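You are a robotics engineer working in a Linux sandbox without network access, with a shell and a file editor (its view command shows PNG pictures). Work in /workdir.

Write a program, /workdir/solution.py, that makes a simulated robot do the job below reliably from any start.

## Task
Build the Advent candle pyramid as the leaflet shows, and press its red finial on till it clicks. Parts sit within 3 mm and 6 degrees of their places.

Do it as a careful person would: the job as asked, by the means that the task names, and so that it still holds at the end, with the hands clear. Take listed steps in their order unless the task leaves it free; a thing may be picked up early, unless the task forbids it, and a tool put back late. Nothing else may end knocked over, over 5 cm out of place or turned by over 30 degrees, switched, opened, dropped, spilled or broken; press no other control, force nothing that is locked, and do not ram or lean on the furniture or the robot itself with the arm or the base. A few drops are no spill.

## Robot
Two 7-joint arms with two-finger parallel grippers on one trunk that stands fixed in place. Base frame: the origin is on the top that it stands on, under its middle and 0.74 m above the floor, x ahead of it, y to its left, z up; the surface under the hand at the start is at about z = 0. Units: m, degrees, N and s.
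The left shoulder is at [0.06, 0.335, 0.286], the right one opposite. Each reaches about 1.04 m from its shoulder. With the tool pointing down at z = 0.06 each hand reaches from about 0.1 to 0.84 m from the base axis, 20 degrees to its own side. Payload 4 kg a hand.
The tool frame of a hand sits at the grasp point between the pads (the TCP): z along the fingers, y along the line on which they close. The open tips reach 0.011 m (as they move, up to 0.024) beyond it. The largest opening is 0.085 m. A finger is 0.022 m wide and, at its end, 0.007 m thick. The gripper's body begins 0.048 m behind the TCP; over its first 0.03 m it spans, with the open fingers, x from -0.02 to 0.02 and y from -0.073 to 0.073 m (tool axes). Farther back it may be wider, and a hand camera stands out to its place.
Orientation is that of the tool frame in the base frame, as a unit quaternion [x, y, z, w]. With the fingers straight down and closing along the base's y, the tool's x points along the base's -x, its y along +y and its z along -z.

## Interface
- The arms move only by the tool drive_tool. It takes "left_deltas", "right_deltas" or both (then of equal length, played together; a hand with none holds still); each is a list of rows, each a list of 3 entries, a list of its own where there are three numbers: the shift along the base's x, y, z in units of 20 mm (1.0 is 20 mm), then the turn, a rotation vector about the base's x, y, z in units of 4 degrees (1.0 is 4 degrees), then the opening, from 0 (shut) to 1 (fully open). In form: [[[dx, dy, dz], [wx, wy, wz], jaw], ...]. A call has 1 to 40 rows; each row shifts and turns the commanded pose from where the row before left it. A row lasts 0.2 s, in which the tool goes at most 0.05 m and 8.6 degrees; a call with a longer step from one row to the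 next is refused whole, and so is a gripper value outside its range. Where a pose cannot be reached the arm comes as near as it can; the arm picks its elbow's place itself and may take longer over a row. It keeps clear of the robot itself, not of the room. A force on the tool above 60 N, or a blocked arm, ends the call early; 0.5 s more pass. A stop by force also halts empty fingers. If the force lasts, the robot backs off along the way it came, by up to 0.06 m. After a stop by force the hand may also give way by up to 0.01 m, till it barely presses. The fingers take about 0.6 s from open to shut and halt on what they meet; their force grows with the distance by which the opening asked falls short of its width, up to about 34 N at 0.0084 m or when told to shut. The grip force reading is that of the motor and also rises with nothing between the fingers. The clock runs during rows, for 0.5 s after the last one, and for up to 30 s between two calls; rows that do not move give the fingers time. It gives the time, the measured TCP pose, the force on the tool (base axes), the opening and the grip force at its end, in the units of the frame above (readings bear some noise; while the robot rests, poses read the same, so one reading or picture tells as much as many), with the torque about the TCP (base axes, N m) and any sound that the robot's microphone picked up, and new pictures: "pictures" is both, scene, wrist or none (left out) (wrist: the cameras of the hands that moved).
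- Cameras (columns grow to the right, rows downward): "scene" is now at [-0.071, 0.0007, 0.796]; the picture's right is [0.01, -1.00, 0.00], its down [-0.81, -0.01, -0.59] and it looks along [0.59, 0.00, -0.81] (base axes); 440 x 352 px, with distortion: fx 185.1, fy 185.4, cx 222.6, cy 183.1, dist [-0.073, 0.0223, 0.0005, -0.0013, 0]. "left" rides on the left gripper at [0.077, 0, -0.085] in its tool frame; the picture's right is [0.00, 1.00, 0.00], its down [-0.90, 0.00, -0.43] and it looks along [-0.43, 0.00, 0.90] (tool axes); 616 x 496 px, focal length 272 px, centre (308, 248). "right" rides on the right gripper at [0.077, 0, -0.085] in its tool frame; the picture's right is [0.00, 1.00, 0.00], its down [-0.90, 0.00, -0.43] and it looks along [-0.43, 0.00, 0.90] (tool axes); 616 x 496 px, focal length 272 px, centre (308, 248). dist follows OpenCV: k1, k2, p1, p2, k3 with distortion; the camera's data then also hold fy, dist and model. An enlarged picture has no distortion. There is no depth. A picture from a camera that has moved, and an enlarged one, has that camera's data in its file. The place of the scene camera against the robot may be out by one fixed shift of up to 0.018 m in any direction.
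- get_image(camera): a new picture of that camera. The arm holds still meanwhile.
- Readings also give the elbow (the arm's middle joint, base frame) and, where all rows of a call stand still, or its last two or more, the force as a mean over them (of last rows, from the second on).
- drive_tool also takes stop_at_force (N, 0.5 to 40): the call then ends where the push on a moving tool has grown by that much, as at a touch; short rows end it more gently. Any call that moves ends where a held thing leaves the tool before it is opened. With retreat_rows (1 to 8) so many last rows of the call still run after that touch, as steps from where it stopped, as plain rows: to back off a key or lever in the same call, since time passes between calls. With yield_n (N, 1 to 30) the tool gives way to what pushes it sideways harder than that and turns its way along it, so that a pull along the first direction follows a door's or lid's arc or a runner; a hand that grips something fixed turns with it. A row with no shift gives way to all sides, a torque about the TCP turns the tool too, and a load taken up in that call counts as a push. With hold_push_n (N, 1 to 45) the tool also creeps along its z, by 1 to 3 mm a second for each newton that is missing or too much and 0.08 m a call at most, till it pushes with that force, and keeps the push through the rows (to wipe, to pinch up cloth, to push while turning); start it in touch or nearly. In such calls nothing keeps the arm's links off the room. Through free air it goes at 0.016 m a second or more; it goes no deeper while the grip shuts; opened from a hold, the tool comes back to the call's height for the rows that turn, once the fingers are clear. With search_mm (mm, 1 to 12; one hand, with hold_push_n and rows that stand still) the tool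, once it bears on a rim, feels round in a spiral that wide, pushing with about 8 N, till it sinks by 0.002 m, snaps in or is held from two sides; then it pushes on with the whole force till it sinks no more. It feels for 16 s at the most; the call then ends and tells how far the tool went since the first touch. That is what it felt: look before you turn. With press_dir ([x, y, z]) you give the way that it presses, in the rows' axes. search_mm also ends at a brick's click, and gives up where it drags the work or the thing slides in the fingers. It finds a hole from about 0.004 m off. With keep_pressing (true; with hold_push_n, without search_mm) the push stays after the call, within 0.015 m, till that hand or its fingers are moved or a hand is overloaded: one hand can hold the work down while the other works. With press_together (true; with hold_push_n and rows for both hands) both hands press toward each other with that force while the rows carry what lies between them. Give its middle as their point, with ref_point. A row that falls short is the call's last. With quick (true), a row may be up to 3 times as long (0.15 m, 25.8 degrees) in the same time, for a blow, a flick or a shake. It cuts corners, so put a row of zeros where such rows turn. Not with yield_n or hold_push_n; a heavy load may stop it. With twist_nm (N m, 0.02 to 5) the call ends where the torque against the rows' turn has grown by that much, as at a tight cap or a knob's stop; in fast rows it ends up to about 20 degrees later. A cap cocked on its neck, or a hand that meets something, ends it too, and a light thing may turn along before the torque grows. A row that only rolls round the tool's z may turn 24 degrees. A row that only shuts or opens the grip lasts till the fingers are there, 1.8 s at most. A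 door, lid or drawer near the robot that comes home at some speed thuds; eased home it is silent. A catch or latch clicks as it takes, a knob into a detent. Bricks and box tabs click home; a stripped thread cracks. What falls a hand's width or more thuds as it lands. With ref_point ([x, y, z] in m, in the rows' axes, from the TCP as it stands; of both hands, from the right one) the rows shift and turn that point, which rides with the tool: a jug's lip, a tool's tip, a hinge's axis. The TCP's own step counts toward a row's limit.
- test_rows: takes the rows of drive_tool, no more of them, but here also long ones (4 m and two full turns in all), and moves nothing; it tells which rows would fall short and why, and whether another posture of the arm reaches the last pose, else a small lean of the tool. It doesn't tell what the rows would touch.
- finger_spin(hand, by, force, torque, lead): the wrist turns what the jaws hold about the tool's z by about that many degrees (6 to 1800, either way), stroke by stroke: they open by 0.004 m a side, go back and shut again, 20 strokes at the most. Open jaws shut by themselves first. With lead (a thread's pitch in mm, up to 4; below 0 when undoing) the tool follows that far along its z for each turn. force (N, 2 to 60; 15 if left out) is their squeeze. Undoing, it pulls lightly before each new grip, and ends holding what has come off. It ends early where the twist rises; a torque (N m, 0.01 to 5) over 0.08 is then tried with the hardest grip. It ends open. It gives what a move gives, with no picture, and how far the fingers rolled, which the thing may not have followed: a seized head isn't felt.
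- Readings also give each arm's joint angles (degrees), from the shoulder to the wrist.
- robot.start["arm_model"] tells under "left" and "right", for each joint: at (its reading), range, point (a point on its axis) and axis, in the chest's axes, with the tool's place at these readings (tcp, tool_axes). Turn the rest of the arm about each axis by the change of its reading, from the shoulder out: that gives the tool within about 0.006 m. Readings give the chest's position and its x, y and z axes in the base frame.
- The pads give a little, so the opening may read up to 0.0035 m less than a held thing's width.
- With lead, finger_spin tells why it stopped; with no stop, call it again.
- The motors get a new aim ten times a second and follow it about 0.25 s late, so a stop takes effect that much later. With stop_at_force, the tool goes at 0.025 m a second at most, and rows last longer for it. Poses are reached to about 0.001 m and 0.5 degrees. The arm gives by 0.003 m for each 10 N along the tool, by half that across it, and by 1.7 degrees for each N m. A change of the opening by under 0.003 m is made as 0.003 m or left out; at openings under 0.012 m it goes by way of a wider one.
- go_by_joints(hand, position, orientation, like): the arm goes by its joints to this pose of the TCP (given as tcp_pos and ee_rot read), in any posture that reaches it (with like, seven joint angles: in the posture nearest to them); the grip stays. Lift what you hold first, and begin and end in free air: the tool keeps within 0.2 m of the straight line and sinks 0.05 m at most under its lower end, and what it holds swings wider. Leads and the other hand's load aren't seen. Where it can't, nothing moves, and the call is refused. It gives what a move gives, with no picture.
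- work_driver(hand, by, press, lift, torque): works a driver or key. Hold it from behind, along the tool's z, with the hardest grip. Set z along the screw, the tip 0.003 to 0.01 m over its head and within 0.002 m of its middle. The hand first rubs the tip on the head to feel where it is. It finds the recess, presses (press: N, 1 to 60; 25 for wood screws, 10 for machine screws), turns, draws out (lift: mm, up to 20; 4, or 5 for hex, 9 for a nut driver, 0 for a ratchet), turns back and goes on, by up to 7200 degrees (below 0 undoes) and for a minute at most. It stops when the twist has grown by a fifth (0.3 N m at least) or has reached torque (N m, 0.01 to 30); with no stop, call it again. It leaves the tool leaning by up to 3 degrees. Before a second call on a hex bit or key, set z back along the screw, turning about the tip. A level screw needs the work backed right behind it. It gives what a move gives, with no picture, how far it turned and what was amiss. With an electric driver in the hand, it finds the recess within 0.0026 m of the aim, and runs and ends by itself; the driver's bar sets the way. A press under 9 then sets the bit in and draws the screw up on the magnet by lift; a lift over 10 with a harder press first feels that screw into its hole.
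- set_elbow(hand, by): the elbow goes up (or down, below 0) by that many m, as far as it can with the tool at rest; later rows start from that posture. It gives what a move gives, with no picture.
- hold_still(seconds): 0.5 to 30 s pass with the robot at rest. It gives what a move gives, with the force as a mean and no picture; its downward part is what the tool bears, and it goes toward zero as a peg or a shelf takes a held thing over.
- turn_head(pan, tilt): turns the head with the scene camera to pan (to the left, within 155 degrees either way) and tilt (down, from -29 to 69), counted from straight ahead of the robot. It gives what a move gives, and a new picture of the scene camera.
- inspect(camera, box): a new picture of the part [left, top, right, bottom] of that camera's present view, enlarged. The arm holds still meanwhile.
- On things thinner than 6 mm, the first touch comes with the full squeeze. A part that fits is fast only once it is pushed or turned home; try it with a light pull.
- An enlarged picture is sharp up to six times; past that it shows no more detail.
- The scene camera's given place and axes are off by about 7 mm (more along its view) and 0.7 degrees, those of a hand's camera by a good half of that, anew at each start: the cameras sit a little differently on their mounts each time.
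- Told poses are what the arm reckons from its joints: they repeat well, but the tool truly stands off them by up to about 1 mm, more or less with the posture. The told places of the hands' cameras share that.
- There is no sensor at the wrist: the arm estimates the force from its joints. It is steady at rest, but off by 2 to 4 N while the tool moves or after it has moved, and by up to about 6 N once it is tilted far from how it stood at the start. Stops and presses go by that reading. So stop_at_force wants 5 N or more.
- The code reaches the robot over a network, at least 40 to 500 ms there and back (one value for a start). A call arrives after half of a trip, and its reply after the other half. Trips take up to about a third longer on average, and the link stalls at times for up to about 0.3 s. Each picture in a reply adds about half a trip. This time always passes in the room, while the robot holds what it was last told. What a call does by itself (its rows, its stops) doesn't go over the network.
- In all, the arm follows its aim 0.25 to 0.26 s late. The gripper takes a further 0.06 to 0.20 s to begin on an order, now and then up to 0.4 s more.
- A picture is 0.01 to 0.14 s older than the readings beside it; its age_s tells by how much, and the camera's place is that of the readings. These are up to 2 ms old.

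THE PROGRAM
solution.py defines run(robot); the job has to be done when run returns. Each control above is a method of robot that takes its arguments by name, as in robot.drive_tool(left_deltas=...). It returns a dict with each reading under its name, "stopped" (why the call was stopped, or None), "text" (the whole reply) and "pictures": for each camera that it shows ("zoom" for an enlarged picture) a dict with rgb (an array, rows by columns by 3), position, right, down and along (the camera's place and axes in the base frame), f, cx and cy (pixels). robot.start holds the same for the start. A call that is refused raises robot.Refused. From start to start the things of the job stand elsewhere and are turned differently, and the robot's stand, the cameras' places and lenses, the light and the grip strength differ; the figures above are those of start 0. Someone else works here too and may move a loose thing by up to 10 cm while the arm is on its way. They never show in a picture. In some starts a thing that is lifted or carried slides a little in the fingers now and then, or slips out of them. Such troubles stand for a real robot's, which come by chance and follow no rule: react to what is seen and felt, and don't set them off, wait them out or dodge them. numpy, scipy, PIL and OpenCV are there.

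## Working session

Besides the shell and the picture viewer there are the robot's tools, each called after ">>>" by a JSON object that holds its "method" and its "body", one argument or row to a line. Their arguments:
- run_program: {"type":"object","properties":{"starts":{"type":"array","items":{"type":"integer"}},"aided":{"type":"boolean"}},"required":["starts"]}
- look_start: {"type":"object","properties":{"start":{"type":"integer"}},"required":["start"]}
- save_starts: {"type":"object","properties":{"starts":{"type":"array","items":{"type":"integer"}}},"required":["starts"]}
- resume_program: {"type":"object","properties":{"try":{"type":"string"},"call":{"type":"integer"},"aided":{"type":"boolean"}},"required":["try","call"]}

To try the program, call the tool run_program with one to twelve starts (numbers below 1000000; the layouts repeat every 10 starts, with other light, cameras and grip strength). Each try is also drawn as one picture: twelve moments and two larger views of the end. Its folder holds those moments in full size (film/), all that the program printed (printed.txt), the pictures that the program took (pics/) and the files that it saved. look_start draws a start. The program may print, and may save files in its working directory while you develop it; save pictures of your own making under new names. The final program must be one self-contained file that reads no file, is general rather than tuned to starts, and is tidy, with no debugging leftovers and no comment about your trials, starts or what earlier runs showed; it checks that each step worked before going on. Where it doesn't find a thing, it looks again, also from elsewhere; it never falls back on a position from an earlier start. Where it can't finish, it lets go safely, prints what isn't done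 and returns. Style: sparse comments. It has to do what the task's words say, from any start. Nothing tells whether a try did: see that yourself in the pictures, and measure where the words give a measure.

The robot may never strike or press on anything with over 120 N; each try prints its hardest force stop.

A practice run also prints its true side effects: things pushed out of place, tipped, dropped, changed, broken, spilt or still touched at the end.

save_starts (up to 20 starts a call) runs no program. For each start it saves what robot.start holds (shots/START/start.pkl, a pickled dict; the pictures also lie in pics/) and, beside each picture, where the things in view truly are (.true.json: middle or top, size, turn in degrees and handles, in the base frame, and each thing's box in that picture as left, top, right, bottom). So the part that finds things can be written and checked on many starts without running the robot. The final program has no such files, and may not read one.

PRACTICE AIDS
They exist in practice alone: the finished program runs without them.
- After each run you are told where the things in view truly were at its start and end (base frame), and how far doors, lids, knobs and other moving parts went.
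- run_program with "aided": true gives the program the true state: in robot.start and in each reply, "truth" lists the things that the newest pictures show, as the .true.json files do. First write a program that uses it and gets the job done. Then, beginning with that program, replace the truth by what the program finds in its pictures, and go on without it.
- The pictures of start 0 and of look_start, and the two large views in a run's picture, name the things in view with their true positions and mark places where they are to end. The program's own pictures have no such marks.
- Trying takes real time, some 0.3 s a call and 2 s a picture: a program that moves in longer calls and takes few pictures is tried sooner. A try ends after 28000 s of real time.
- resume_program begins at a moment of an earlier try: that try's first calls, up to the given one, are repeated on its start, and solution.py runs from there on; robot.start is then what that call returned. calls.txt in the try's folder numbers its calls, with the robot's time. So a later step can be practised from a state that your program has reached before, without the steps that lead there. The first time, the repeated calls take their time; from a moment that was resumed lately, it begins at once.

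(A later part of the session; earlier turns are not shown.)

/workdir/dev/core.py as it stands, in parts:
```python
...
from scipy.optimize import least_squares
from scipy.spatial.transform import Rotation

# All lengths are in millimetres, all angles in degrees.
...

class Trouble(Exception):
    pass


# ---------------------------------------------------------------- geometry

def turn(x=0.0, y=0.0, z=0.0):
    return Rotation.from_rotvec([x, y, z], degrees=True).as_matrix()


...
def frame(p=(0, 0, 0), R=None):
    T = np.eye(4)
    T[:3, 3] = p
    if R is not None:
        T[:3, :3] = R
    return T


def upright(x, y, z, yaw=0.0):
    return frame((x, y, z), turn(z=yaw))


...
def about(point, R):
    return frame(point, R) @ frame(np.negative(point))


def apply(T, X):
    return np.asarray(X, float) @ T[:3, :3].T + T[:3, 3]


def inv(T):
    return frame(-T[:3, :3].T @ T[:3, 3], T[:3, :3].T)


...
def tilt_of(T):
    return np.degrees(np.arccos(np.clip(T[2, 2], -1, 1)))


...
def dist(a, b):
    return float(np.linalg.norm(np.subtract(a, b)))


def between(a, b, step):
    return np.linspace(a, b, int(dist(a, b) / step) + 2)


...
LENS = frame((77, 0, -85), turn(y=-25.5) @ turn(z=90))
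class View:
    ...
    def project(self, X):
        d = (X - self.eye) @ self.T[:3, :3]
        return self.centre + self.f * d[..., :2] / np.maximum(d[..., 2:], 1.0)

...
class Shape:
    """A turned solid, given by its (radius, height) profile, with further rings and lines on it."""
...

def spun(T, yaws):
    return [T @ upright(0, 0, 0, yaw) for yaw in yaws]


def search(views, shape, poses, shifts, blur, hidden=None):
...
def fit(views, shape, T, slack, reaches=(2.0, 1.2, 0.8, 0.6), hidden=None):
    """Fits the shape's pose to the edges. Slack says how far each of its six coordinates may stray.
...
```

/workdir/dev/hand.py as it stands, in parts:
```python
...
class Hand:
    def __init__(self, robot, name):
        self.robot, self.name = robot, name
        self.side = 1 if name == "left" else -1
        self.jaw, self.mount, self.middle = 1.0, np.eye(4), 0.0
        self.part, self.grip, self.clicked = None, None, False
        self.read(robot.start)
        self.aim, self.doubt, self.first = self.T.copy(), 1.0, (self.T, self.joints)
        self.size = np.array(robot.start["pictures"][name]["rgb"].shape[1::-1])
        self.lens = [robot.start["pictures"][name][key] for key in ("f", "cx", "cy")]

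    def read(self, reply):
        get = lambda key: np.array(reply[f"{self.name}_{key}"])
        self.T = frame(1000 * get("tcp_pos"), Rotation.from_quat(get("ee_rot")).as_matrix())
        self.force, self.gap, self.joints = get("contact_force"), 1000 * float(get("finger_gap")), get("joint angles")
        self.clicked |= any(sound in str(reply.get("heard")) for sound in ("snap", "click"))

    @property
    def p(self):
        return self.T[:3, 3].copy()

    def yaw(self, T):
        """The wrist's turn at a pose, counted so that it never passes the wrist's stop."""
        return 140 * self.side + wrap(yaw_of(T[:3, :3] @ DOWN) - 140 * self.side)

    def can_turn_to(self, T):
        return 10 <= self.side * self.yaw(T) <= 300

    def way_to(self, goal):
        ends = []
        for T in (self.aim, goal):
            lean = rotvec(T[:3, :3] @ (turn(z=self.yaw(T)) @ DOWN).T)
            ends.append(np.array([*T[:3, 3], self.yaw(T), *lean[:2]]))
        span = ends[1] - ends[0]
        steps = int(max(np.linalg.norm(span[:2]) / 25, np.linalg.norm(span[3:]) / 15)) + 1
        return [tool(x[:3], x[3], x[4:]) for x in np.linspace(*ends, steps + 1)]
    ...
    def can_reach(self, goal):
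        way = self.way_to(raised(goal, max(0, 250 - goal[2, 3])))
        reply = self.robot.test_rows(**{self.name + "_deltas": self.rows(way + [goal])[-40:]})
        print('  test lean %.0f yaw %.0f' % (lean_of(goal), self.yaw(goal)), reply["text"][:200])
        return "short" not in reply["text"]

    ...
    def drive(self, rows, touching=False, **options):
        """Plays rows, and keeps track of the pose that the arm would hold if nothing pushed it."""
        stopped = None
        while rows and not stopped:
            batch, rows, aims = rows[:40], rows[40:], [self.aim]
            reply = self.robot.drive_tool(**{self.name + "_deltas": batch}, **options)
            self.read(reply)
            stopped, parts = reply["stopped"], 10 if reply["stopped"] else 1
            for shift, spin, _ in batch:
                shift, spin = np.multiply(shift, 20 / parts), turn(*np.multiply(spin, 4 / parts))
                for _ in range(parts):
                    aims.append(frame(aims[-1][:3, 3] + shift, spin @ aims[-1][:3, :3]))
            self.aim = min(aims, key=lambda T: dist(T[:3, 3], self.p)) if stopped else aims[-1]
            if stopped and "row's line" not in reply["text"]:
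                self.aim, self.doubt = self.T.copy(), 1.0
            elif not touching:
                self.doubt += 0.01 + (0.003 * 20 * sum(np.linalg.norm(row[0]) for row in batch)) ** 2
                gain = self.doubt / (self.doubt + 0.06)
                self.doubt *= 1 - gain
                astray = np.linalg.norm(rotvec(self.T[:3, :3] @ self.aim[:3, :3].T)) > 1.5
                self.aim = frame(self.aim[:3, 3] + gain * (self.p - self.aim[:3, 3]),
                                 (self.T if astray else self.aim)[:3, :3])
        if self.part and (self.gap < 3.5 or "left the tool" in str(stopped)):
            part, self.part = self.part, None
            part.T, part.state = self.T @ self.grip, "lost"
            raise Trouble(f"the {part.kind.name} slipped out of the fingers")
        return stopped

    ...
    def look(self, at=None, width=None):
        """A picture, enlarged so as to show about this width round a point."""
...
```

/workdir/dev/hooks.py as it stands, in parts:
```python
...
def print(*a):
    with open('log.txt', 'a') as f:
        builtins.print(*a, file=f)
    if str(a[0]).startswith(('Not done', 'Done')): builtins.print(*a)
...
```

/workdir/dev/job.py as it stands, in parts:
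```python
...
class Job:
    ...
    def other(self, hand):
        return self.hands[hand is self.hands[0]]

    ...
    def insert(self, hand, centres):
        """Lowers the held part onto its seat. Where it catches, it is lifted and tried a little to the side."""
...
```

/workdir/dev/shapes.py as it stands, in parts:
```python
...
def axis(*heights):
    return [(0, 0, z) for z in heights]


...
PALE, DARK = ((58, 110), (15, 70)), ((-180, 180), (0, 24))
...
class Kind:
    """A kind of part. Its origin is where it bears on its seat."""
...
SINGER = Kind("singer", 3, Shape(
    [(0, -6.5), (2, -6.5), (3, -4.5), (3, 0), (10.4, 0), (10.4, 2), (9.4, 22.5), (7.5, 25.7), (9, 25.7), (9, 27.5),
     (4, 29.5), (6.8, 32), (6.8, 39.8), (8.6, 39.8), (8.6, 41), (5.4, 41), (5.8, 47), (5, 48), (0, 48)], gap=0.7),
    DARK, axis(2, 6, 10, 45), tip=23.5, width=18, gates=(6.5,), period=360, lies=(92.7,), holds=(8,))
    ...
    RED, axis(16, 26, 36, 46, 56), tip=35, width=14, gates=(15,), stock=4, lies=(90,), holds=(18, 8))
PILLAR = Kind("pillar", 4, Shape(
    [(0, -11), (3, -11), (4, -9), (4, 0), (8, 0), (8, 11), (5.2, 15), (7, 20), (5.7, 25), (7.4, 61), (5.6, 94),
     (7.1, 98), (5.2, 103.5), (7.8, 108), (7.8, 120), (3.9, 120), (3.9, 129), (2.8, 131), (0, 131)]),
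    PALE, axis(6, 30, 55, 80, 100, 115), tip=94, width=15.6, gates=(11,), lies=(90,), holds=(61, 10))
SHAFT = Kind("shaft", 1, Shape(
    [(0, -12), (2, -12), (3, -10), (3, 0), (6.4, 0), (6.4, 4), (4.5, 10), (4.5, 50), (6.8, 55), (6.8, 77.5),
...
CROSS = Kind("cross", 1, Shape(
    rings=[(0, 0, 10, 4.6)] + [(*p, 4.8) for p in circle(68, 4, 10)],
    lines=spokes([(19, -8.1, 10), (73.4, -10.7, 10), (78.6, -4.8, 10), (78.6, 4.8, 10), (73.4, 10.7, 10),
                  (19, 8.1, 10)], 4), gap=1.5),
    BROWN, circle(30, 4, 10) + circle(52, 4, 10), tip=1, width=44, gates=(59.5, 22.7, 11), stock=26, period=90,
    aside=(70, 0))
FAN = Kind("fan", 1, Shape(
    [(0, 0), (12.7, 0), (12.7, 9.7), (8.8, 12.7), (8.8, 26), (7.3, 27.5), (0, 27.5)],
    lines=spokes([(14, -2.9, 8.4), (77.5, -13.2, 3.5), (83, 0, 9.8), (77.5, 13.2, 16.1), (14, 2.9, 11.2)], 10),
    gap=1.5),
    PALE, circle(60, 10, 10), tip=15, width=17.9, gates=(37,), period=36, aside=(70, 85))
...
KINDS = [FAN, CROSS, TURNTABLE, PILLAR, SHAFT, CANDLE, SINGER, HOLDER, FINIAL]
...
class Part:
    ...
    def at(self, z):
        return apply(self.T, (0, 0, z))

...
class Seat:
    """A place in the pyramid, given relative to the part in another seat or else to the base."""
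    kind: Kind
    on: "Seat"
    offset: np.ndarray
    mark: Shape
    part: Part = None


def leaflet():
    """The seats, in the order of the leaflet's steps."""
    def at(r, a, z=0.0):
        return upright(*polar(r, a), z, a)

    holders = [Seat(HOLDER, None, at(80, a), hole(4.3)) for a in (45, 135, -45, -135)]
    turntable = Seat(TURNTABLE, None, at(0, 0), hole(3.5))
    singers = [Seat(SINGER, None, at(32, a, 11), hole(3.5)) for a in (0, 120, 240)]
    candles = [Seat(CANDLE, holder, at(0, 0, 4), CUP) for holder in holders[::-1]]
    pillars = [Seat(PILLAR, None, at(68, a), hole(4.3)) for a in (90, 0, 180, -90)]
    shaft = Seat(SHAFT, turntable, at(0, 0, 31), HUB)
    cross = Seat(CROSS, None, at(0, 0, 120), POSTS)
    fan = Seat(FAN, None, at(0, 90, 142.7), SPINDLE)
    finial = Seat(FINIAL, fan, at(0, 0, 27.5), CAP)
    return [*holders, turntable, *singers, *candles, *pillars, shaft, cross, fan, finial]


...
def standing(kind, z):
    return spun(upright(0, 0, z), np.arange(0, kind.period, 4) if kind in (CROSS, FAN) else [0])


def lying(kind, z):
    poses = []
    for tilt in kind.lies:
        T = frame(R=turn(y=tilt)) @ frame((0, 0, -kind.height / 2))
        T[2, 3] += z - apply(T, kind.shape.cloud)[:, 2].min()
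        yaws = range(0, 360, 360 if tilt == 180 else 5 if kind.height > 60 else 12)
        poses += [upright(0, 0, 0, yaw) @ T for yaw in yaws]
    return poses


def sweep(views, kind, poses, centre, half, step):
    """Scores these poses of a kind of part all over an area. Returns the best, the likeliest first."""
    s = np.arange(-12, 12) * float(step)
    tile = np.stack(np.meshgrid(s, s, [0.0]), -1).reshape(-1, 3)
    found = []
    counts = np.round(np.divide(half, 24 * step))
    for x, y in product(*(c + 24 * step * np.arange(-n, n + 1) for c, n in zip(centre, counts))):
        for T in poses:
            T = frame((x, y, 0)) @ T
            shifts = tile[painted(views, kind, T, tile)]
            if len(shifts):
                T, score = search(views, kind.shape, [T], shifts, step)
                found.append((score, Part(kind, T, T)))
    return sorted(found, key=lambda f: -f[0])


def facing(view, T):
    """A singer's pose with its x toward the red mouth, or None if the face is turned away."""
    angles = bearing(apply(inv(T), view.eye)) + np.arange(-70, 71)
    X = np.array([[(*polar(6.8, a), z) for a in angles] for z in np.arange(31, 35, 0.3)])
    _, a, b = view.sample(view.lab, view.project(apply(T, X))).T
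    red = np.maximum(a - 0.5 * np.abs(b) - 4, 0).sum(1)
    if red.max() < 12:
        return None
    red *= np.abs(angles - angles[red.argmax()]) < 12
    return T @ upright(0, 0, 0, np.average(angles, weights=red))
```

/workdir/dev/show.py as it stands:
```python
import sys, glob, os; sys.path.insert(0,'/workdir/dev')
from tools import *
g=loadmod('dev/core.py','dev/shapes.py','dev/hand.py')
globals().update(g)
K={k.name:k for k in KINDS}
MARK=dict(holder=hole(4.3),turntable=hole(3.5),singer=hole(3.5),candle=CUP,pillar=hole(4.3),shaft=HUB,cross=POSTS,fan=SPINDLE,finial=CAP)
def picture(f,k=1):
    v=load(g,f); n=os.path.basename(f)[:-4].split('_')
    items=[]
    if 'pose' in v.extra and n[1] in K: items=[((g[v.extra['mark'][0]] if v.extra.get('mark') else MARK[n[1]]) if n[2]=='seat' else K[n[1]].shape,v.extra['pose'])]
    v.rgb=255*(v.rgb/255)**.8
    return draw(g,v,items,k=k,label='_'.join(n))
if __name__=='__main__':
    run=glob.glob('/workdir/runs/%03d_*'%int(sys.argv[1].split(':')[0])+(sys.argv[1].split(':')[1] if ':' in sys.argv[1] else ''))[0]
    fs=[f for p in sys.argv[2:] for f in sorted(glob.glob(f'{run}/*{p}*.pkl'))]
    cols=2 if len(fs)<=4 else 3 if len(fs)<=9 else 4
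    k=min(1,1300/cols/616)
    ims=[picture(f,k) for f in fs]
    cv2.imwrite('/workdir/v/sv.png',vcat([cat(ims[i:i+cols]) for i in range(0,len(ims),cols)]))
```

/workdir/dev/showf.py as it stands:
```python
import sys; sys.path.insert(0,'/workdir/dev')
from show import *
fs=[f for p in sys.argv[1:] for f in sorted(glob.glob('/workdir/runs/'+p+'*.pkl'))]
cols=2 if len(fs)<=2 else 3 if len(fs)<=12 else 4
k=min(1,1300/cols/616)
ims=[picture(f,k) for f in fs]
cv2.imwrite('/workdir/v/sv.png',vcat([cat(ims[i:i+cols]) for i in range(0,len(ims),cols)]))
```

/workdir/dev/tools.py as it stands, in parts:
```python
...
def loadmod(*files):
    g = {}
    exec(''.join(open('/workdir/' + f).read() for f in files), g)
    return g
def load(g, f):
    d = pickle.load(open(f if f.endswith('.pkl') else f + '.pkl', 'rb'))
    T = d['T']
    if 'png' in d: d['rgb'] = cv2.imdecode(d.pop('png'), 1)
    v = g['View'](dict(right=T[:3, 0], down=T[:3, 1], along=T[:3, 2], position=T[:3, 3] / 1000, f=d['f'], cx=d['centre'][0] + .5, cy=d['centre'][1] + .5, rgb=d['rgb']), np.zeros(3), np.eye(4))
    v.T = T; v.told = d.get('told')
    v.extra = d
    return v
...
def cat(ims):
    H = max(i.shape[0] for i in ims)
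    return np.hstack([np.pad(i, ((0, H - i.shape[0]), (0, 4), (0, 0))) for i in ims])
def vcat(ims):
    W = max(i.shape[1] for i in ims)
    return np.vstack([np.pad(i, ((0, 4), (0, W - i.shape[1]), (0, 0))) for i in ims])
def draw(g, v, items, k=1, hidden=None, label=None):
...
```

View /workdir/v/sv.png

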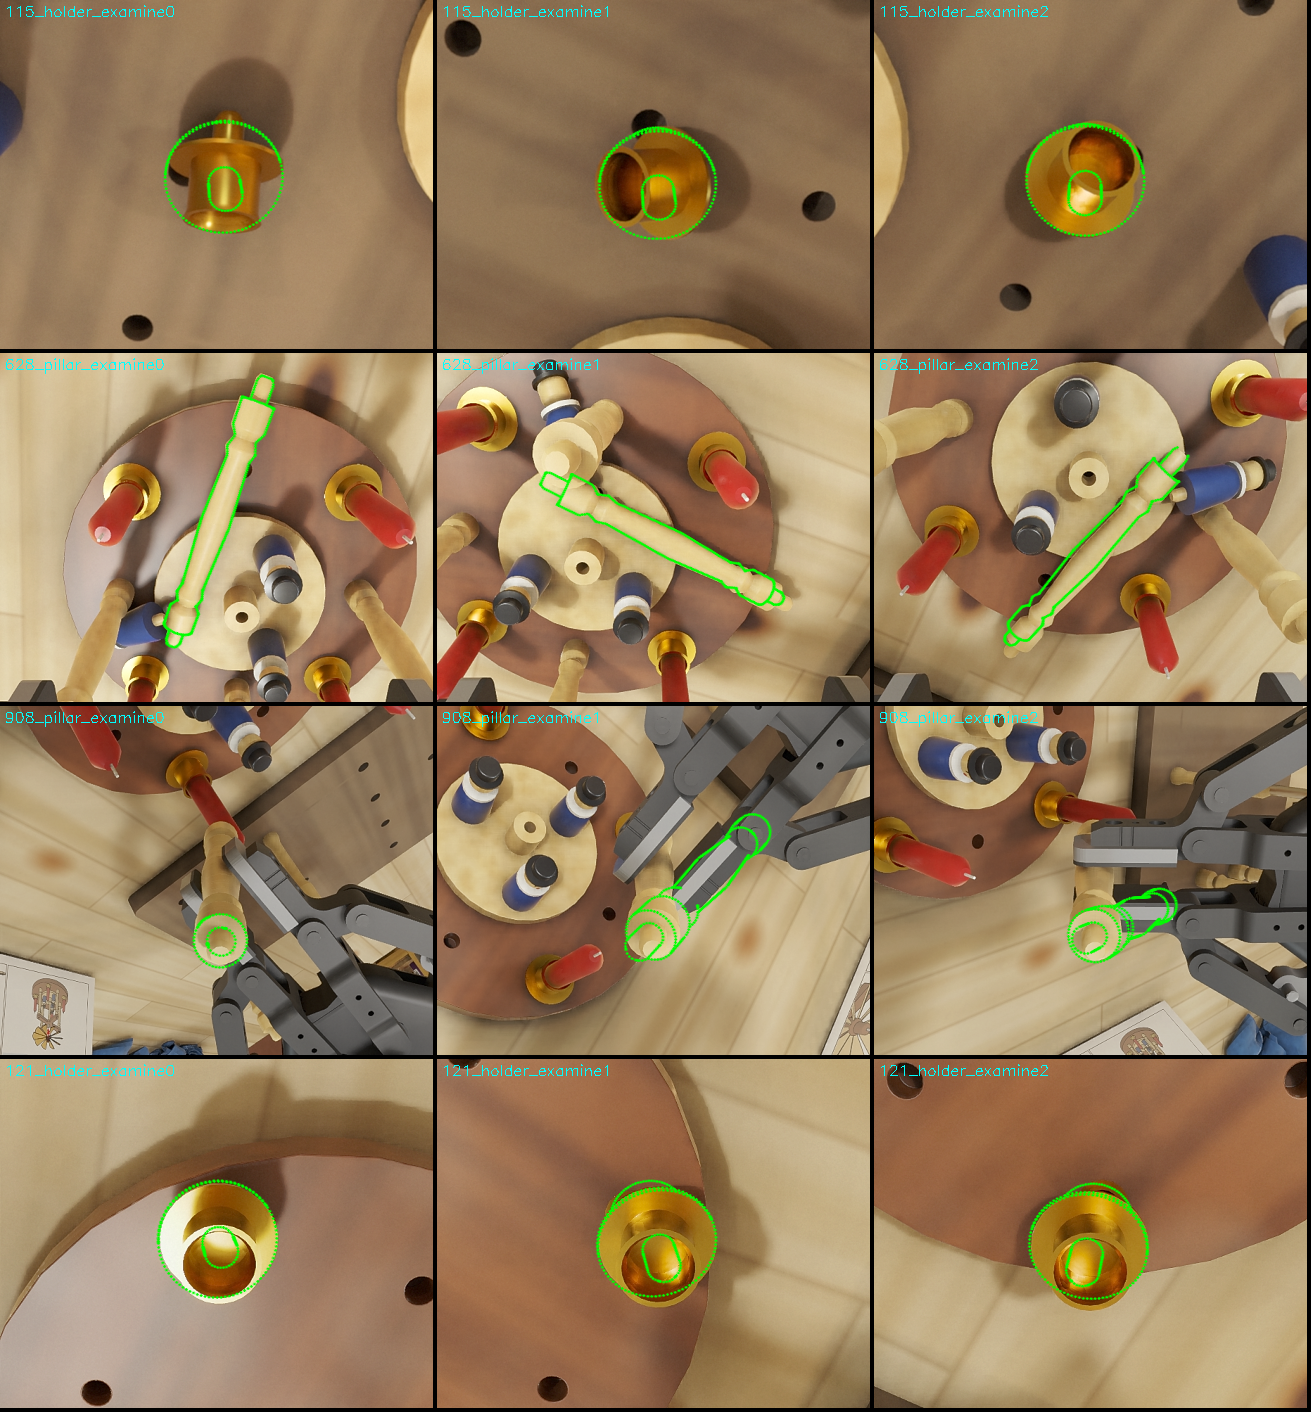

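```bash
cd /workdir
cat > dev/t_ex.py <<'E'
import sys, glob, os, time, re; sys.path.insert(0,'/workdir/dev')
from tools import *
g=loadmod('dev/core.py','dev/shapes.py','dev/hand.py'); globals().update(g)
K={k.name:k for k in KINDS}
def cube(n): return np.array(sorted(product(range(-n,n+1),repeat=3),key=np.linalg.norm),float)
def refine(views, kind, T, hidden=None, blurs=(3,2,1)):
    middle=(0,0,kind.height/2)
    for blur in blurs:
        step=np.degrees(blur/max(kind.height/2,kind.radius))
        turns=[step*a for a in cube(1) if kind.radius>40 or not a[2]]
        for _ in range(8):
            before=T
            T,score=search(views,kind.shape,[T@about(middle,turn(*a)) for a in turns],blur*cube(2)/1.5,blur,hidden)
            if np.allclose(T,before): break
    T,share=fit(views,kind.shape,T,(2,2,2,3,3,3),hidden=hidden)
    return score*share,T,score,share
def distinct(found,count,apart):
    best=[]
    for score,part in found:
        if len(best)<count and all(max(dist(part.at(z),p.at(z)) for z in (0,part.kind.height))>apart for p in best): best.append(part)
    return best
if __name__=='__main__':
  ims=[]
  for p in sys.argv[1:]:
    views=[load(g,f) for f in sorted(glob.glob('runs/'+p+'*.pkl'))]; k=K[p.split('_')[2]]; T=views[0].extra['pose']
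    t0=time.time(); mid=Part(k,T).middle
    poses=[T for z in (0,18) for T in standing(k,z)+lying(k,z)]
    found=sweep(views,k,poses,mid[:2],(0,0),2); t1=time.time()
    res=[refine(views,k,c.T) for c in [Part(k,T)]+distinct(found,4,12)]
    print(p,'%.0f+%.0fs'%(t1-t0,time.time()-t1),' | '.join('%.2f(%.2f) t%.0f'%(r[0],r[2],tilt_of(r[1])) for r in res))
    T=max(res,key=lambda r:r[0])[1]
    ims.append(cat([draw(g,v,[(k.shape,T)],k=.55) for v in views]))
  cv2.imwrite('v/sv.png',vcat(ims[:4]))
E
python3 dev/t_ex.py 023_start8/115_holder_ex 023_start7/628_pillar_ex 023_start3/894_pillar_ex 023_start4/121_holder_ex 023_start8/121_holder_ex 023_start4/115_holder_ex 023_start7/640_pillar_ex
```

```text
023_start8/115_holder_ex 4+4s 0.14(0.45) t178 | 0.12(0.45) t177 | 0.37(0.62) t48 | 0.11(0.40) t15 | 0.12(0.45) t177
023_start7/628_pillar_ex 4+7s 0.32(0.68) t90 | 0.31(0.68) t90 | 0.33(0.67) t90 | 0.18(0.54) t98 | 0.07(0.41) t97
023_start3/894_pillar_ex 5+5s 0.36(0.74) t90 | 0.36(0.74) t90 | 0.34(0.71) t90 | 0.36(0.74) t90 | 0.11(0.47) t89
023_start4/121_holder_ex 4+4s 0.28(0.68) t175 | 0.25(0.65) t169 | 0.33(0.65) t1 | 0.33(0.66) t1 | 0.33(0.65) t1
023_start8/121_holder_ex 4+6s 0.04(0.27) t10 | 0.04(0.27) t11 | 0.02(0.16) t102 | 0.01(0.14) t107 | 0.04(0.27) t8
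023_start4/115_holder_ex 4+6s 0.05(0.37) t7 | 0.04(0.32) t178 | 0.05(0.37) t8 | 0.05(0.37) t8 | 0.05(0.38) t6
023_start7/640_pillar_ex 5+7s 0.05(0.29) t2 | 0.06(0.30) t2 | 0.06(0.30) t2 | 0.01(0.13) t95 | 0.01(0.13) t95
```

View /workdir/v/sv.png

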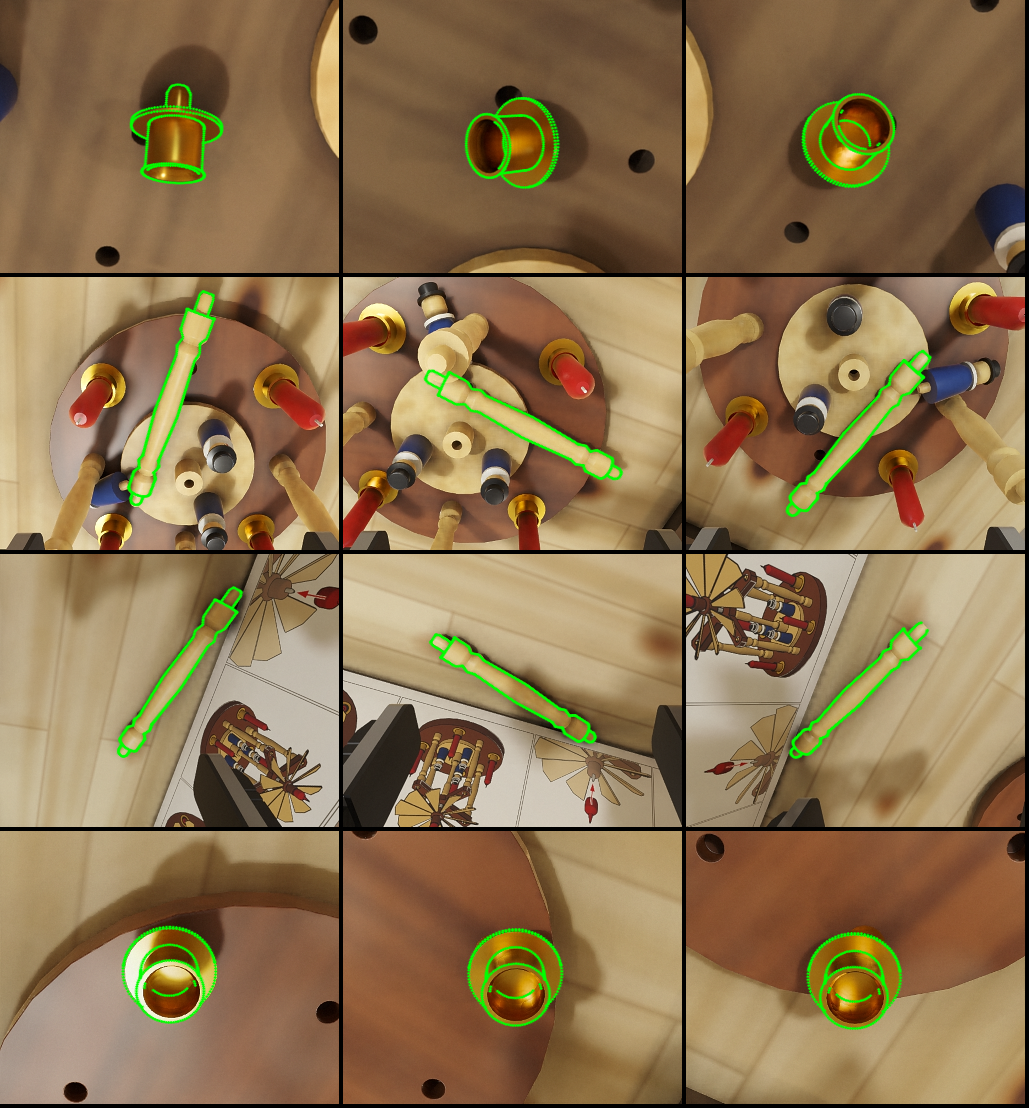

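```bash
cd /workdir && cat > dev/t_sym.py <<'E'
import sys; sys.path.insert(0,'/workdir/dev')
from t_ex import *
ims=[]
for p in ['023_start3/894','023_start7/628']+[f[5:-20] for f in glob.glob('runs/023_start6/4[45]*pillar_examine0.pkl')][:1]:
    views=[load(g,f) for f in sorted(glob.glob('runs/'+p+'_pillar_ex*.pkl'))]; T=views[0].extra['pose']
    a=refine(views,PILLAR,T); b=refine(views,PILLAR,a[1]@about((0,0,60),turn(x=180))); print(p,a[2:],b[2:])
    v=views[0]; T=a[1]; n=T[:3,3]-v.eye; t=np.cross(T[:3,2],n); t/=np.linalg.norm(t)
    z=np.arange(-15*8,135*8)/8; s=np.arange(-11*8,11*8)/8
    X=T[:3,3]+z[None,:,None]*T[:3,2]+s[:,None,None]*t
    im=cv2.remap(v.rgb,v.project(X).astype('f4'),None,cv2.INTER_CUBIC)[...,::-1].clip(0,255).astype('u1')
    ims+=[im,im[:,::-1]]
cv2.imwrite('v/sv.png',vcat(ims))
E
python3 dev/t_sym.py
```

```text
023_start3/894 (0.7365935978529751, 0.48536762595176697) (0.7115836952611563, 0.47154176235198975)
023_start7/628 (0.679744820651161, 0.4674006998538971) (0.6759552271776631, 0.4675576090812683)
023_start6/454 (0.7544995716904815, 0.5557013154029846) (0.7434429549807847, 0.5459194779396057)
```

View /workdir/v/sv.png

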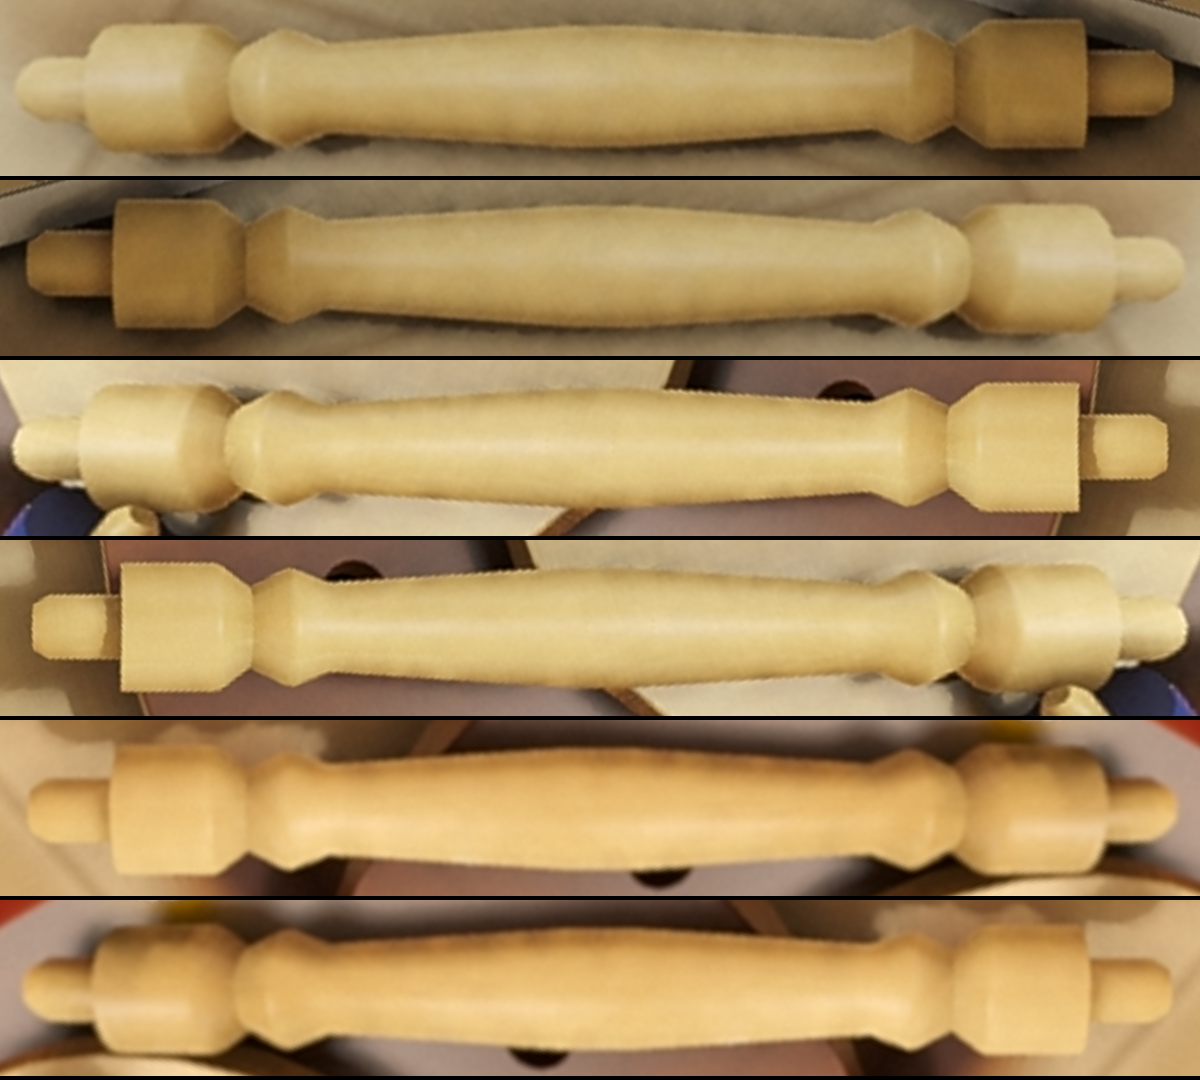

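```bash
cd /workdir && cat > dev/t_seek.py <<'E'
import sys; sys.path.insert(0,'/workdir/dev')
from t_ex import *
cases=[('023_start3/125 127','holder',(497,-131,32)),('023_start4/389 391','singer',(595,-339,24)),('023_start8/107 109','holder',(539,-309,28)),('023_start4/107 109','holder',(546,-110,30)),
('023_start7/620 622','pillar',(518,-59,39)),('023_start3/600 602','singer',(679,-182,8)),('023_start7/131 133','holder',(429,-128,8))]
for c,name,true in cases:
    d,ns=c.split('/'); k=K[name]
    views=[load(g,'runs/%s/%03d_%s_seek.pkl'%(d,int(n),name)) for n in ns.split()]
    centre=np.mean([apply(v.T@inv(LENS),(0,0,0))[:2] for v in views],0)
    t0=time.time(); found=sweep(views,k,[T for z in (0,18) for T in standing(k,z)+lying(k,z)],centre,(150,150),3); t1=time.time()
    best=[]
    for s,p in found:
        if len(best)<14 and all(dist(p.middle,q.middle)>15 for _,q in best): best.append((s,p))
    print(c,name,centre.round(),'%.0fs'%(t1-t0))
    out=[]
    for s,p in best:
        r=refine(views,k,p.T,blurs=(1.5,))
        out.append('%s%d,%d %.2f>%.2f/%.2f'%('**' if dist(p.middle,true)<15 else '',*p.middle[:2],s,r[2],r[0]))
    print('   ',' | '.join(out),'%.0fs'%(time.time()-t1))
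E
python3 dev/t_seek.py; python3 dev/showf.py 023_start3/12[57]_holder_seek
```

```text
023_start3/125 127 holder [ 485. -181.] 32s
    518,-52 0.71>0.69/0.19 | 518,-49 0.68>0.62/0.07 | 578,-103 0.60>0.73/0.50 | 578,-100 0.55>0.76/0.47 | 641,-130 0.51>0.55/0.14 | 458,-4 0.48>0.66/0.37 | 635,-133 0.44>0.52/0.12 | **494,-133 0.41>0.39/0.14 | 509,-337 0.40>0.40/0.09 | 461,-109 0.40>0.37/0.06 | 554,-145 0.39>0.32/0.07 | 431,-91 0.39>0.35/0.07 | 512,-343 0.38>0.39/0.12 | 509,-328 0.38>0.40/0.09 5s
023_start4/389 391 singer [ 559. -358.] 12s
    **598,-349 0.45>0.46/0.23 | 598,-352 0.41>0.43/0.20 | **595,-337 0.34>0.56/0.37 | 568,-355 0.27>0.27/0.07 | 586,-352 0.25>0.19/0.04 | 565,-355 0.25>0.27/0.06 | 379,-391 0.25>0.50/0.22 | 607,-349 0.24>0.20/0.05 | 379,-412 0.21>0.21/0.04 | 592,-322 0.21>0.45/0.18 | 547,-235 0.21>0.24/0.03 | 595,-322 0.20>0.44/0.15 | 601,-283 0.20>0.16/0.01 | 586,-307 0.19>0.32/0.09 6s
023_start8/107 109 holder [ 535. -282.] 35s
    537,-407 0.62>0.71/0.41 | 537,-401 0.60>0.72/0.40 | **537,-311 0.54>0.51/0.23 | 534,-311 0.51>0.51/0.23 | 636,-137 0.47>0.43/0.06 | 636,-140 0.44>0.49/0.13 | 450,-344 0.42>0.50/0.15 | 558,-107 0.42>0.46/0.14 | 681,-245 0.42>0.41/0.08 | 519,-104 0.41>0.39/0.11 | 681,-320 0.41>0.41/0.07 | 504,-131 0.41>0.42/0.16 | 522,-110 0.40>0.41/0.08 | 543,-116 0.40>0.47/0.17 5s
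023_start4/107 109 holder [ 545. -102.] 37s
    506,-36 0.72>0.67/0.21 | 503,-33 0.69>0.67/0.25 | **545,-111 0.61>0.74/0.53 | 572,5 0.59>0.72/0.52 | 572,11 0.55>0.72/0.55 | 641,-129 0.54>0.57/0.15 | 461,38 0.53>0.65/0.41 | 470,32 0.51>0.65/0.41 | 545,-111 0.50>0.72/0.49 | 641,-126 0.42>0.53/0.11 | 431,-75 0.40>0.40/0.09 | 683,-162 0.37>0.36/0.07 | 443,-78 0.36>0.38/0.08 | 689,-156 0.35>0.36/0.07 6s
023_start7/620 622 pillar [ 496. -105.] 46s
    426,-30 0.51>0.61/0.39 | 561,-9 0.48>0.63/0.42 | 513,-51 0.48>0.55/0.24 | **513,-63 0.47>0.62/0.49 | 510,-72 0.47>0.55/0.22 | 480,53 0.47>0.49/0.21 | 483,47 0.46>0.54/0.37 | 564,2 0.45>0.59/0.31 | 516,-78 0.43>0.40/0.12 | 423,-27 0.40>0.60/0.41 | 456,-240 0.40>0.42/0.11 | 456,-240 0.39>0.41/0.15 | 432,-198 0.36>0.36/0.14 | 561,-210 0.36>0.32/0.11 6s
023_start3/600 602 singer [ 560. -166.] 19s
    640,-133 0.41>0.56/0.19 | **679,-184 0.41>0.50/0.29 | 676,-184 0.35>0.50/0.29 | 673,-202 0.34>0.38/0.11 | 607,-346 0.31>0.57/0.35 | 640,-130 0.31>0.46/0.16 | 382,-286 0.28>0.48/0.18 | 670,-202 0.28>0.38/0.12 | 385,-235 0.26>0.49/0.18 | 568,-7 0.26>0.34/0.08 | 553,-52 0.26>0.29/0.08 | 466,-94 0.25>0.32/0.10 | 652,-130 0.25>0.25/0.06 | 571,-97 0.25>0.34/0.09 8s
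023_start7/131 133 holder [ 468. -149.] 36s
    495,-17 0.71>0.63/0.11 | 495,-20 0.70>0.69/0.17 | 561,-65 0.59>0.73/0.52 | **429,-128 0.58>0.70/0.61 | 429,27 0.54>0.68/0.47 | 561,-62 0.52>0.78/0.55 | 432,-128 0.51>0.57/0.34 | 639,-131 0.49>0.55/0.14 | 633,-131 0.41>0.51/0.11 | 384,-11 0.41>0.37/0.17 | 447,-80 0.41>0.38/0.06 | 501,-326 0.40>0.39/0.11 | 474,-131 0.40>0.45/0.16 | 450,-86 0.39>0.38/0.10 5s
```

View /workdir/v/sv.png

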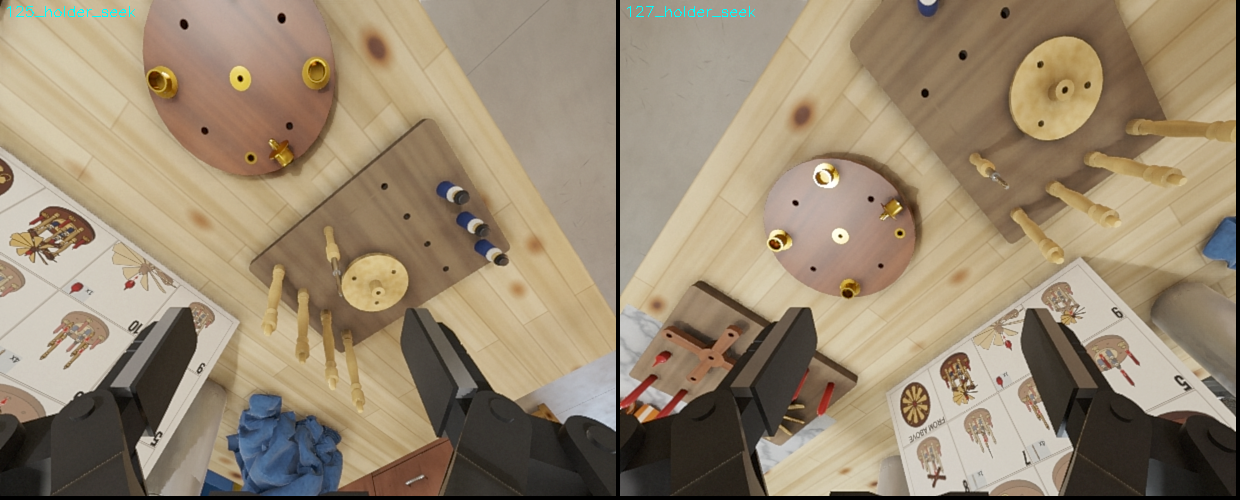

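```bash
cd /workdir && for s in 3 7; do awk '/examine holder \[ *47/{f=1} f' runs/023_start$s/log.txt | grep -vE "^ +\[|test" | sed 's/  */ /g' | cut -c1-210 | awk 'NR<=8 || (NR>=20 && NR<=31)' | grep -v "singer"; echo; done; ls runs/023_start7/*holder_{examine0,grip}.pkl | xargs -n1 basename | sort -n | tr '\n' ' '; ls runs/023_start3/*holder_{examine0,grip}.pkl | xargs -n1 basename | sort -n | tail -5 | tr '\n' ' '
```

```text
 examine holder [471.84 12.55 174.04] tilt 47.9 axis [0.16 0.73 0.67] low 158.3 [0.57 0.45]
 closed yaw 174 lean 48 gap 20.7 [-1.1 -0.4 0.2] off [-0.14 -0.34 -0.03]
 seat yaw 185 [ 465.01 -109.97 20.01] moved [-1.02 0.24 0.01] score 0.94 share 0.99
 grip [ 0.07 0. 28.7 ] moved [-0. 0.64 -0.77] [-2.5 -0.05 -0. ] score 0.43 share 0.57 gap 20.7 | slid [1.82 0.88 0.41] [-2.47 9.47 0.21] 0.62 vs 0.46 share 0.54
 insert gate 11 [ 0.09 -0.15 14.19] -> [-0.01 -0.75 11.09] [ 0.4 -0.7 0.9] True
 insert gate 11 [ 1.39 0.05 13.69] -> [ 1.39 -0.15 11.09] [-1. -0.4 0.7] True
 insert gate 11 [ 1.09 0.95 13.89] -> [ 0.79 0.55 10.99] [-0.1 -0.7 1.4] True
 insert gate 11 [-0.51 0.95 13.89] -> [-0.41 0.65 10.59] [0.3 1. 0.6] True
 insert gate 11 [ 0.59 -2.35 14.09] -> [ 1.09 -2.85 10.29] [0.2 0.5 1.6] True
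 insert gate 11 [ 1.99 -1.45 14.19] -> [ 2.49 -2.05 10.09] [0.8 0.2 0.8] True
Trouble: the holder did not go in
base right [517.28 -49.07 20. ] yaw 3.7 score 0.72
holder call 546
 seat yaw 184 [ 463.84 -107.44 20.01] moved [-1.49 0.54 0.01] score 0.95 share 0.99
 grip [ 0.07 0.64 28.7 ] moved [-0. -0.21 -0.87] [ 2.63 1.1 -0.03] score 0.47 share 0.66 gap 20.3 | slid [-1.52 -0.28 0.4 ] [ 2.63 -0.4 -0.02] 0.54 vs 0.53 share 0.79
 insert gate 11 [-0.23 0.28 13.79] -> [ 0.57 0.28 -1.01] [ 1.4 -0.5 -0.5] False
 measure holder [ 463.66 -107.25 19.97] moved [-0.18 0.19 -0.04] yaw 93.5 score 0.63 share 0.56
 check holder off [-1.66 0.74 0.01] error 0.0 orbit 0.0
turntable call 559
 measure turntable [ 461.39 -347.01 15.98] moved [ 0.39 1.99 -0.02] yaw -3.0 score 0.78 share 0.88

 examine holder [471.14 21.14 258.35] tilt 91.7 axis [ 0.14 0.99 -0.03] low 244.0 [0.61 0.44]
 closed yaw 173 lean 92 gap 20.0 [-3. 4.5 -0.1] off [ 0.05 -0.44 -0.07]
 seat yaw 174 [449.32 -83. 20. ] moved [0.37 0.61 0. ] score 0.95 share 0.99
 grip [-0.19 0. 28.56] moved [-0. -0.36 1.15] [-0.37 1.33 -0.02] score 0.53 share 0.54 gap 20.0 | slid [ 1.67 -0.48 0.69] [-0.36 8.78 0.01] 0.69 vs 0.54 share 0.65
 insert gate 11 [ 0.1 0.12 13.83] -> [-0.26 -0.33 11.53] [0.2 0.9 0.8] True
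 insert gate 11 [ 0.9 0.02 14.33] -> [ 1. 0.02 11.83] [1. 2.1 0.9] True
 insert gate 11 [ 0.4 1.02 13.93] -> [ 0.64 0.87 12.13] [0.3 2.2 0.6] True
 insert gate 11 [-0.6 0.72 14.43] -> [-0.6 0.72 4.33] [0.6 0.2 0.8] True
 insert gate 11 [ 0.7 -1.98 14.23] -> [ 0.8 -2.53 11.53] [0.1 1.7 0.4] True
 insert gate 11 [ 1.8 -1.73 14.53] -> [ 1.36 -0.84 0.53] [-1.8 3.1 6. ] False
 measure holder [449.14 -83.39 19.95] moved [-0.18 -0.39 -0.06] yaw 174.3 score 0.63 share 0.69
 check holder off [0.19 0.22 0. ] error 0.0 orbit 0.0
turntable call 277
 measure turntable [ 453.16 -344.92 15.93] moved [ 0.16 0.08 -0.07] yaw -1.8 score 0.78 share 0.87
 measure turntable [ 453.68 -345.36 15.92] moved [ 0.52 -0.44 -0.08] yaw -1.9 score 0.72 share 0.86
 closed yaw -182 lean 0 gap 17.9 [ 1.7 -0.6 0.7] off [0.61 0.03 0.34]
 seat yaw -171 [495.39 -19.54 20. ] moved [-0.27 -0.88 -0. ] score 0.93 share 0.99
 grip [-0.53 0.23 38.5 ] moved [-0. -0.01 -0.02] [ 0. 0.21 -0.11] score 0.68 share 0.78 gap 17.9 | slid [-0.17 -0.06 0.14] [ 0.03 0.12 -0.11] 0.68 vs 0.68 share 0.79
 insert gate 11 [ 0.22 -0.34 14.5 ] -> [ 0.62 0.26 -0. ] [ 0.2 -0.6 2.4] False
 measure turntable [495.59 -19.07 20.05] moved [0.2 0.47 0.05] yaw 9.0 score 0.77 share 0.91

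059_holder_grip.pkl 079_holder_grip.pkl 105_holder_grip.pkl 139_holder_examine0.pkl 145_holder_examine0.pkl 159_holder_examine0.pkl 170_holder_grip.pkl 406_holder_examine0.pkl 412_holder_examine0.pkl 431_holder_examine0.pkl 442_holder_grip.pkl 550_holder_grip.pkl 
```

```bash
cd /workdir && grep -h "check singer" runs/024_*/log.txt | awk '{print $(NF-2), $NF}' | tr '\n' ';' | cut -c1-700; echo
python3 - <<'E'
import re
p='dev/core.py'; s=open(p).read()
s=s.replace('''from scipy.spatial.transform import Rotation
''','''from scipy.spatial.distance import cdist
from scipy.spatial.transform import Rotation
''')
s=s.replace('''class Trouble(Exception):
    pass
''','''class Trouble(Exception):
    """A step did not work, and is worth another look."""


class Impasse(Exception):
    """The job cannot be finished."""
''')
s=s.replace('''def spun(T, yaws):''','''def cube(count, step):
    return step * np.array(sorted(product(range(-count, count + 1), repeat=3), key=np.linalg.norm), float)


def spun(T, yaws):''')
open(p,'w').write(s)

p='dev/shapes.py'; s=open(p).read()
a=s.index('PILLAR = Kind('); b=s.index('SHAFT = Kind(')
s=s[:a]+'''HALF_PILLAR = [(0, -11), (3, -11), (4, -9), (4, 0), (7.9, 0), (7.9, 12), (5.2, 16.3), (7.2, 21.8), (5.6, 26.5)]
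PILLAR = Kind("pillar", 4, Shape(HALF_PILLAR + [(7.5, 60)] + [(r, 120 - z) for r, z in HALF_PILLAR[::-1]]),
    PALE, axis(6, 30, 55, 80, 100, 115), tip=94, width=15.6, gates=(11,), lies=(90,), holds=(60, 10))
'''+s[b:]
s=s.replace('''    @property
    def height(self):
        return self.shape.cloud[:, 2].max()
''','''    @property
    def height(self):
        return self.shape.cloud[:, 2].max()

    @property
    def wide(self):
        return self.radius > 40
''')
s=s.replace('''    @property
    def cloud(self):
        return apply(self.T, self.kind.shape.cloud)
''','''    @property
    def core(self):
        return between(self.at(0.2 * self.kind.height), self.at(0.8 * self.kind.height), 4)

    @property
    def cloud(self):
        return apply(self.T, self.kind.shape.cloud)

    def is_like(self, other):
        return all(dist(self.at(z), other.at(z)) < 12 for z in (0, self.kind.height))
''')
s=s.replace('''    mark: Shape
    part: Part = None
''','''    mark: Shape
    part: Part = None
    done: bool = False
''')
s=s.replace("singers = [Seat(SINGER, None, at(32","singers = [Seat(SINGER, turntable, at(32")
a=s.index('def lying('); b=s.index('def sweep(')
s=s[:a]+'''def resting(kind, levels, tilts):
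    """Poses at these tilts, turned every way, with their lowest point on these levels."""
    poses = []
    for tilt in tilts:
        step = 360 if tilt % 180 == 0 else 30 if kind.wide else 5 if kind.height > 60 else 12
        spins = np.arange(0, kind.period, 6) if kind in (CROSS, FAN) else [0]
        for T in spun(frame(R=turn(y=tilt)) @ frame((0, 0, -kind.height / 2)), spins):
            low = apply(T, kind.shape.cloud)[:, 2].min() - 10 * (kind is CROSS)
            poses += [upright(0, 0, z - low, yaw) @ T for z in levels for yaw in range(0, 360, step)]
    return poses


'''+s[b:]
s=s.replace('''                found.append((score, Part(kind, T, T)))
    return sorted(found, key=lambda f: -f[0])
''','''                found.append((score, Part(kind, T, T)))
    return sorted(found, key=lambda f: -f[0])


def distinct(parts, count):
    chosen = []
    for part in parts:
        if not any(part.is_like(p) for p in chosen):
            chosen.append(part)
        if len(chosen) == count:
            break
    return chosen


def refine(views, part, blurs):
    """Moves a part, free in all directions, to where it fits the pictures best. Returns how well it fits."""
    kind, T = part.kind, part.T
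    for blur in blurs:
        turns = [a for a in cube(1, np.degrees(blur / max(kind.height / 2, kind.radius))) if kind.wide or not a[2]]
        for _ in range(8):
            poses = [T @ about((0, 0, kind.height / 2), turn(*a)) for a in turns]
            T, score = search(views, kind.shape, poses, cube(2, blur / 1.5), blur)
            if np.allclose(T, poses[0]):
                break
    part.T, share = fit(views, kind.shape, T, (2, 2, 2, 3, 3, 3))
    return score * share
''')
open(p,'w').write(s)

p='dev/hand.py'; s=open(p).read()
s=s.replace('''reply["text"][:200])
''','''reply["text"][:200])  #D
''')
s=s.replace('''        self.part, self.grip, self.clicked = None, None, False
''','''        self.part, self.grip, self.clicked, self.calibrated = None, None, False, False
''')
s=s.replace('''            part.T, part.state = self.T @ self.grip, "lost"
            raise Trouble(''','''            part.T, part.state = self.T @ self.grip, "lost"
            raise Slip(''')
open(p,'w').write(s)
p='dev/core.py'; s=open(p).read()
s=s.replace('''class Impasse(''','''class Slip(Trouble):
    """A part has fallen, and may have upset others."""


class Impasse(''')
open(p,'w').write(s)
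E
grep -n "Seat(" dev/shapes.py | head -3
```

```text
0.2 -0.7;3.4 -1.2;-2.4 1.2;-0.0 0.5;0.6 -1.5;2.5 -2.1;-3.2 1.1;0.6 -1.4;-0.8 0.3;1.9 -0.7;-0.3 0.9;-0.2 1.4;-0.9 2.1;-0.2 0.7;-0.9 0.7;-5.8 1.6;-1.8 1.3;1.2 0.2;0.5 -0.5;0.4 0.1;2.2 -0.3;3.8 -1.1;-2.0 0.5;4.8 -0.3;-2.5 -0.7;-0.1 0.8;-0.7 -0.2;0.7 1.1;0.7 -1.5;-2.5 0.9;5.9 -0.7;-2.7 -1.1;2.3 0.2;-1.4 0.4;-0.3 0.7;-65.8 -1.3;3.3 -0.7;-3.2 -0.2;2.9 -0.2;-2.4 -0.5;-2.5 0.2;-3.7 0.3;-0.1 0.3;0.8 0.9;-4.2 0.7;2.3 0.2;-1.7 2.2;

155:    holders = [Seat(HOLDER, None, at(80, a), hole(4.3)) for a in (45, 135, -45, -135)]
156:    turntable = Seat(TURNTABLE, None, at(0, 0), hole(3.5))
157:    singers = [Seat(SINGER, turntable, at(32, a, 11), hole(3.5)) for a in (0, 120, 240)]
```

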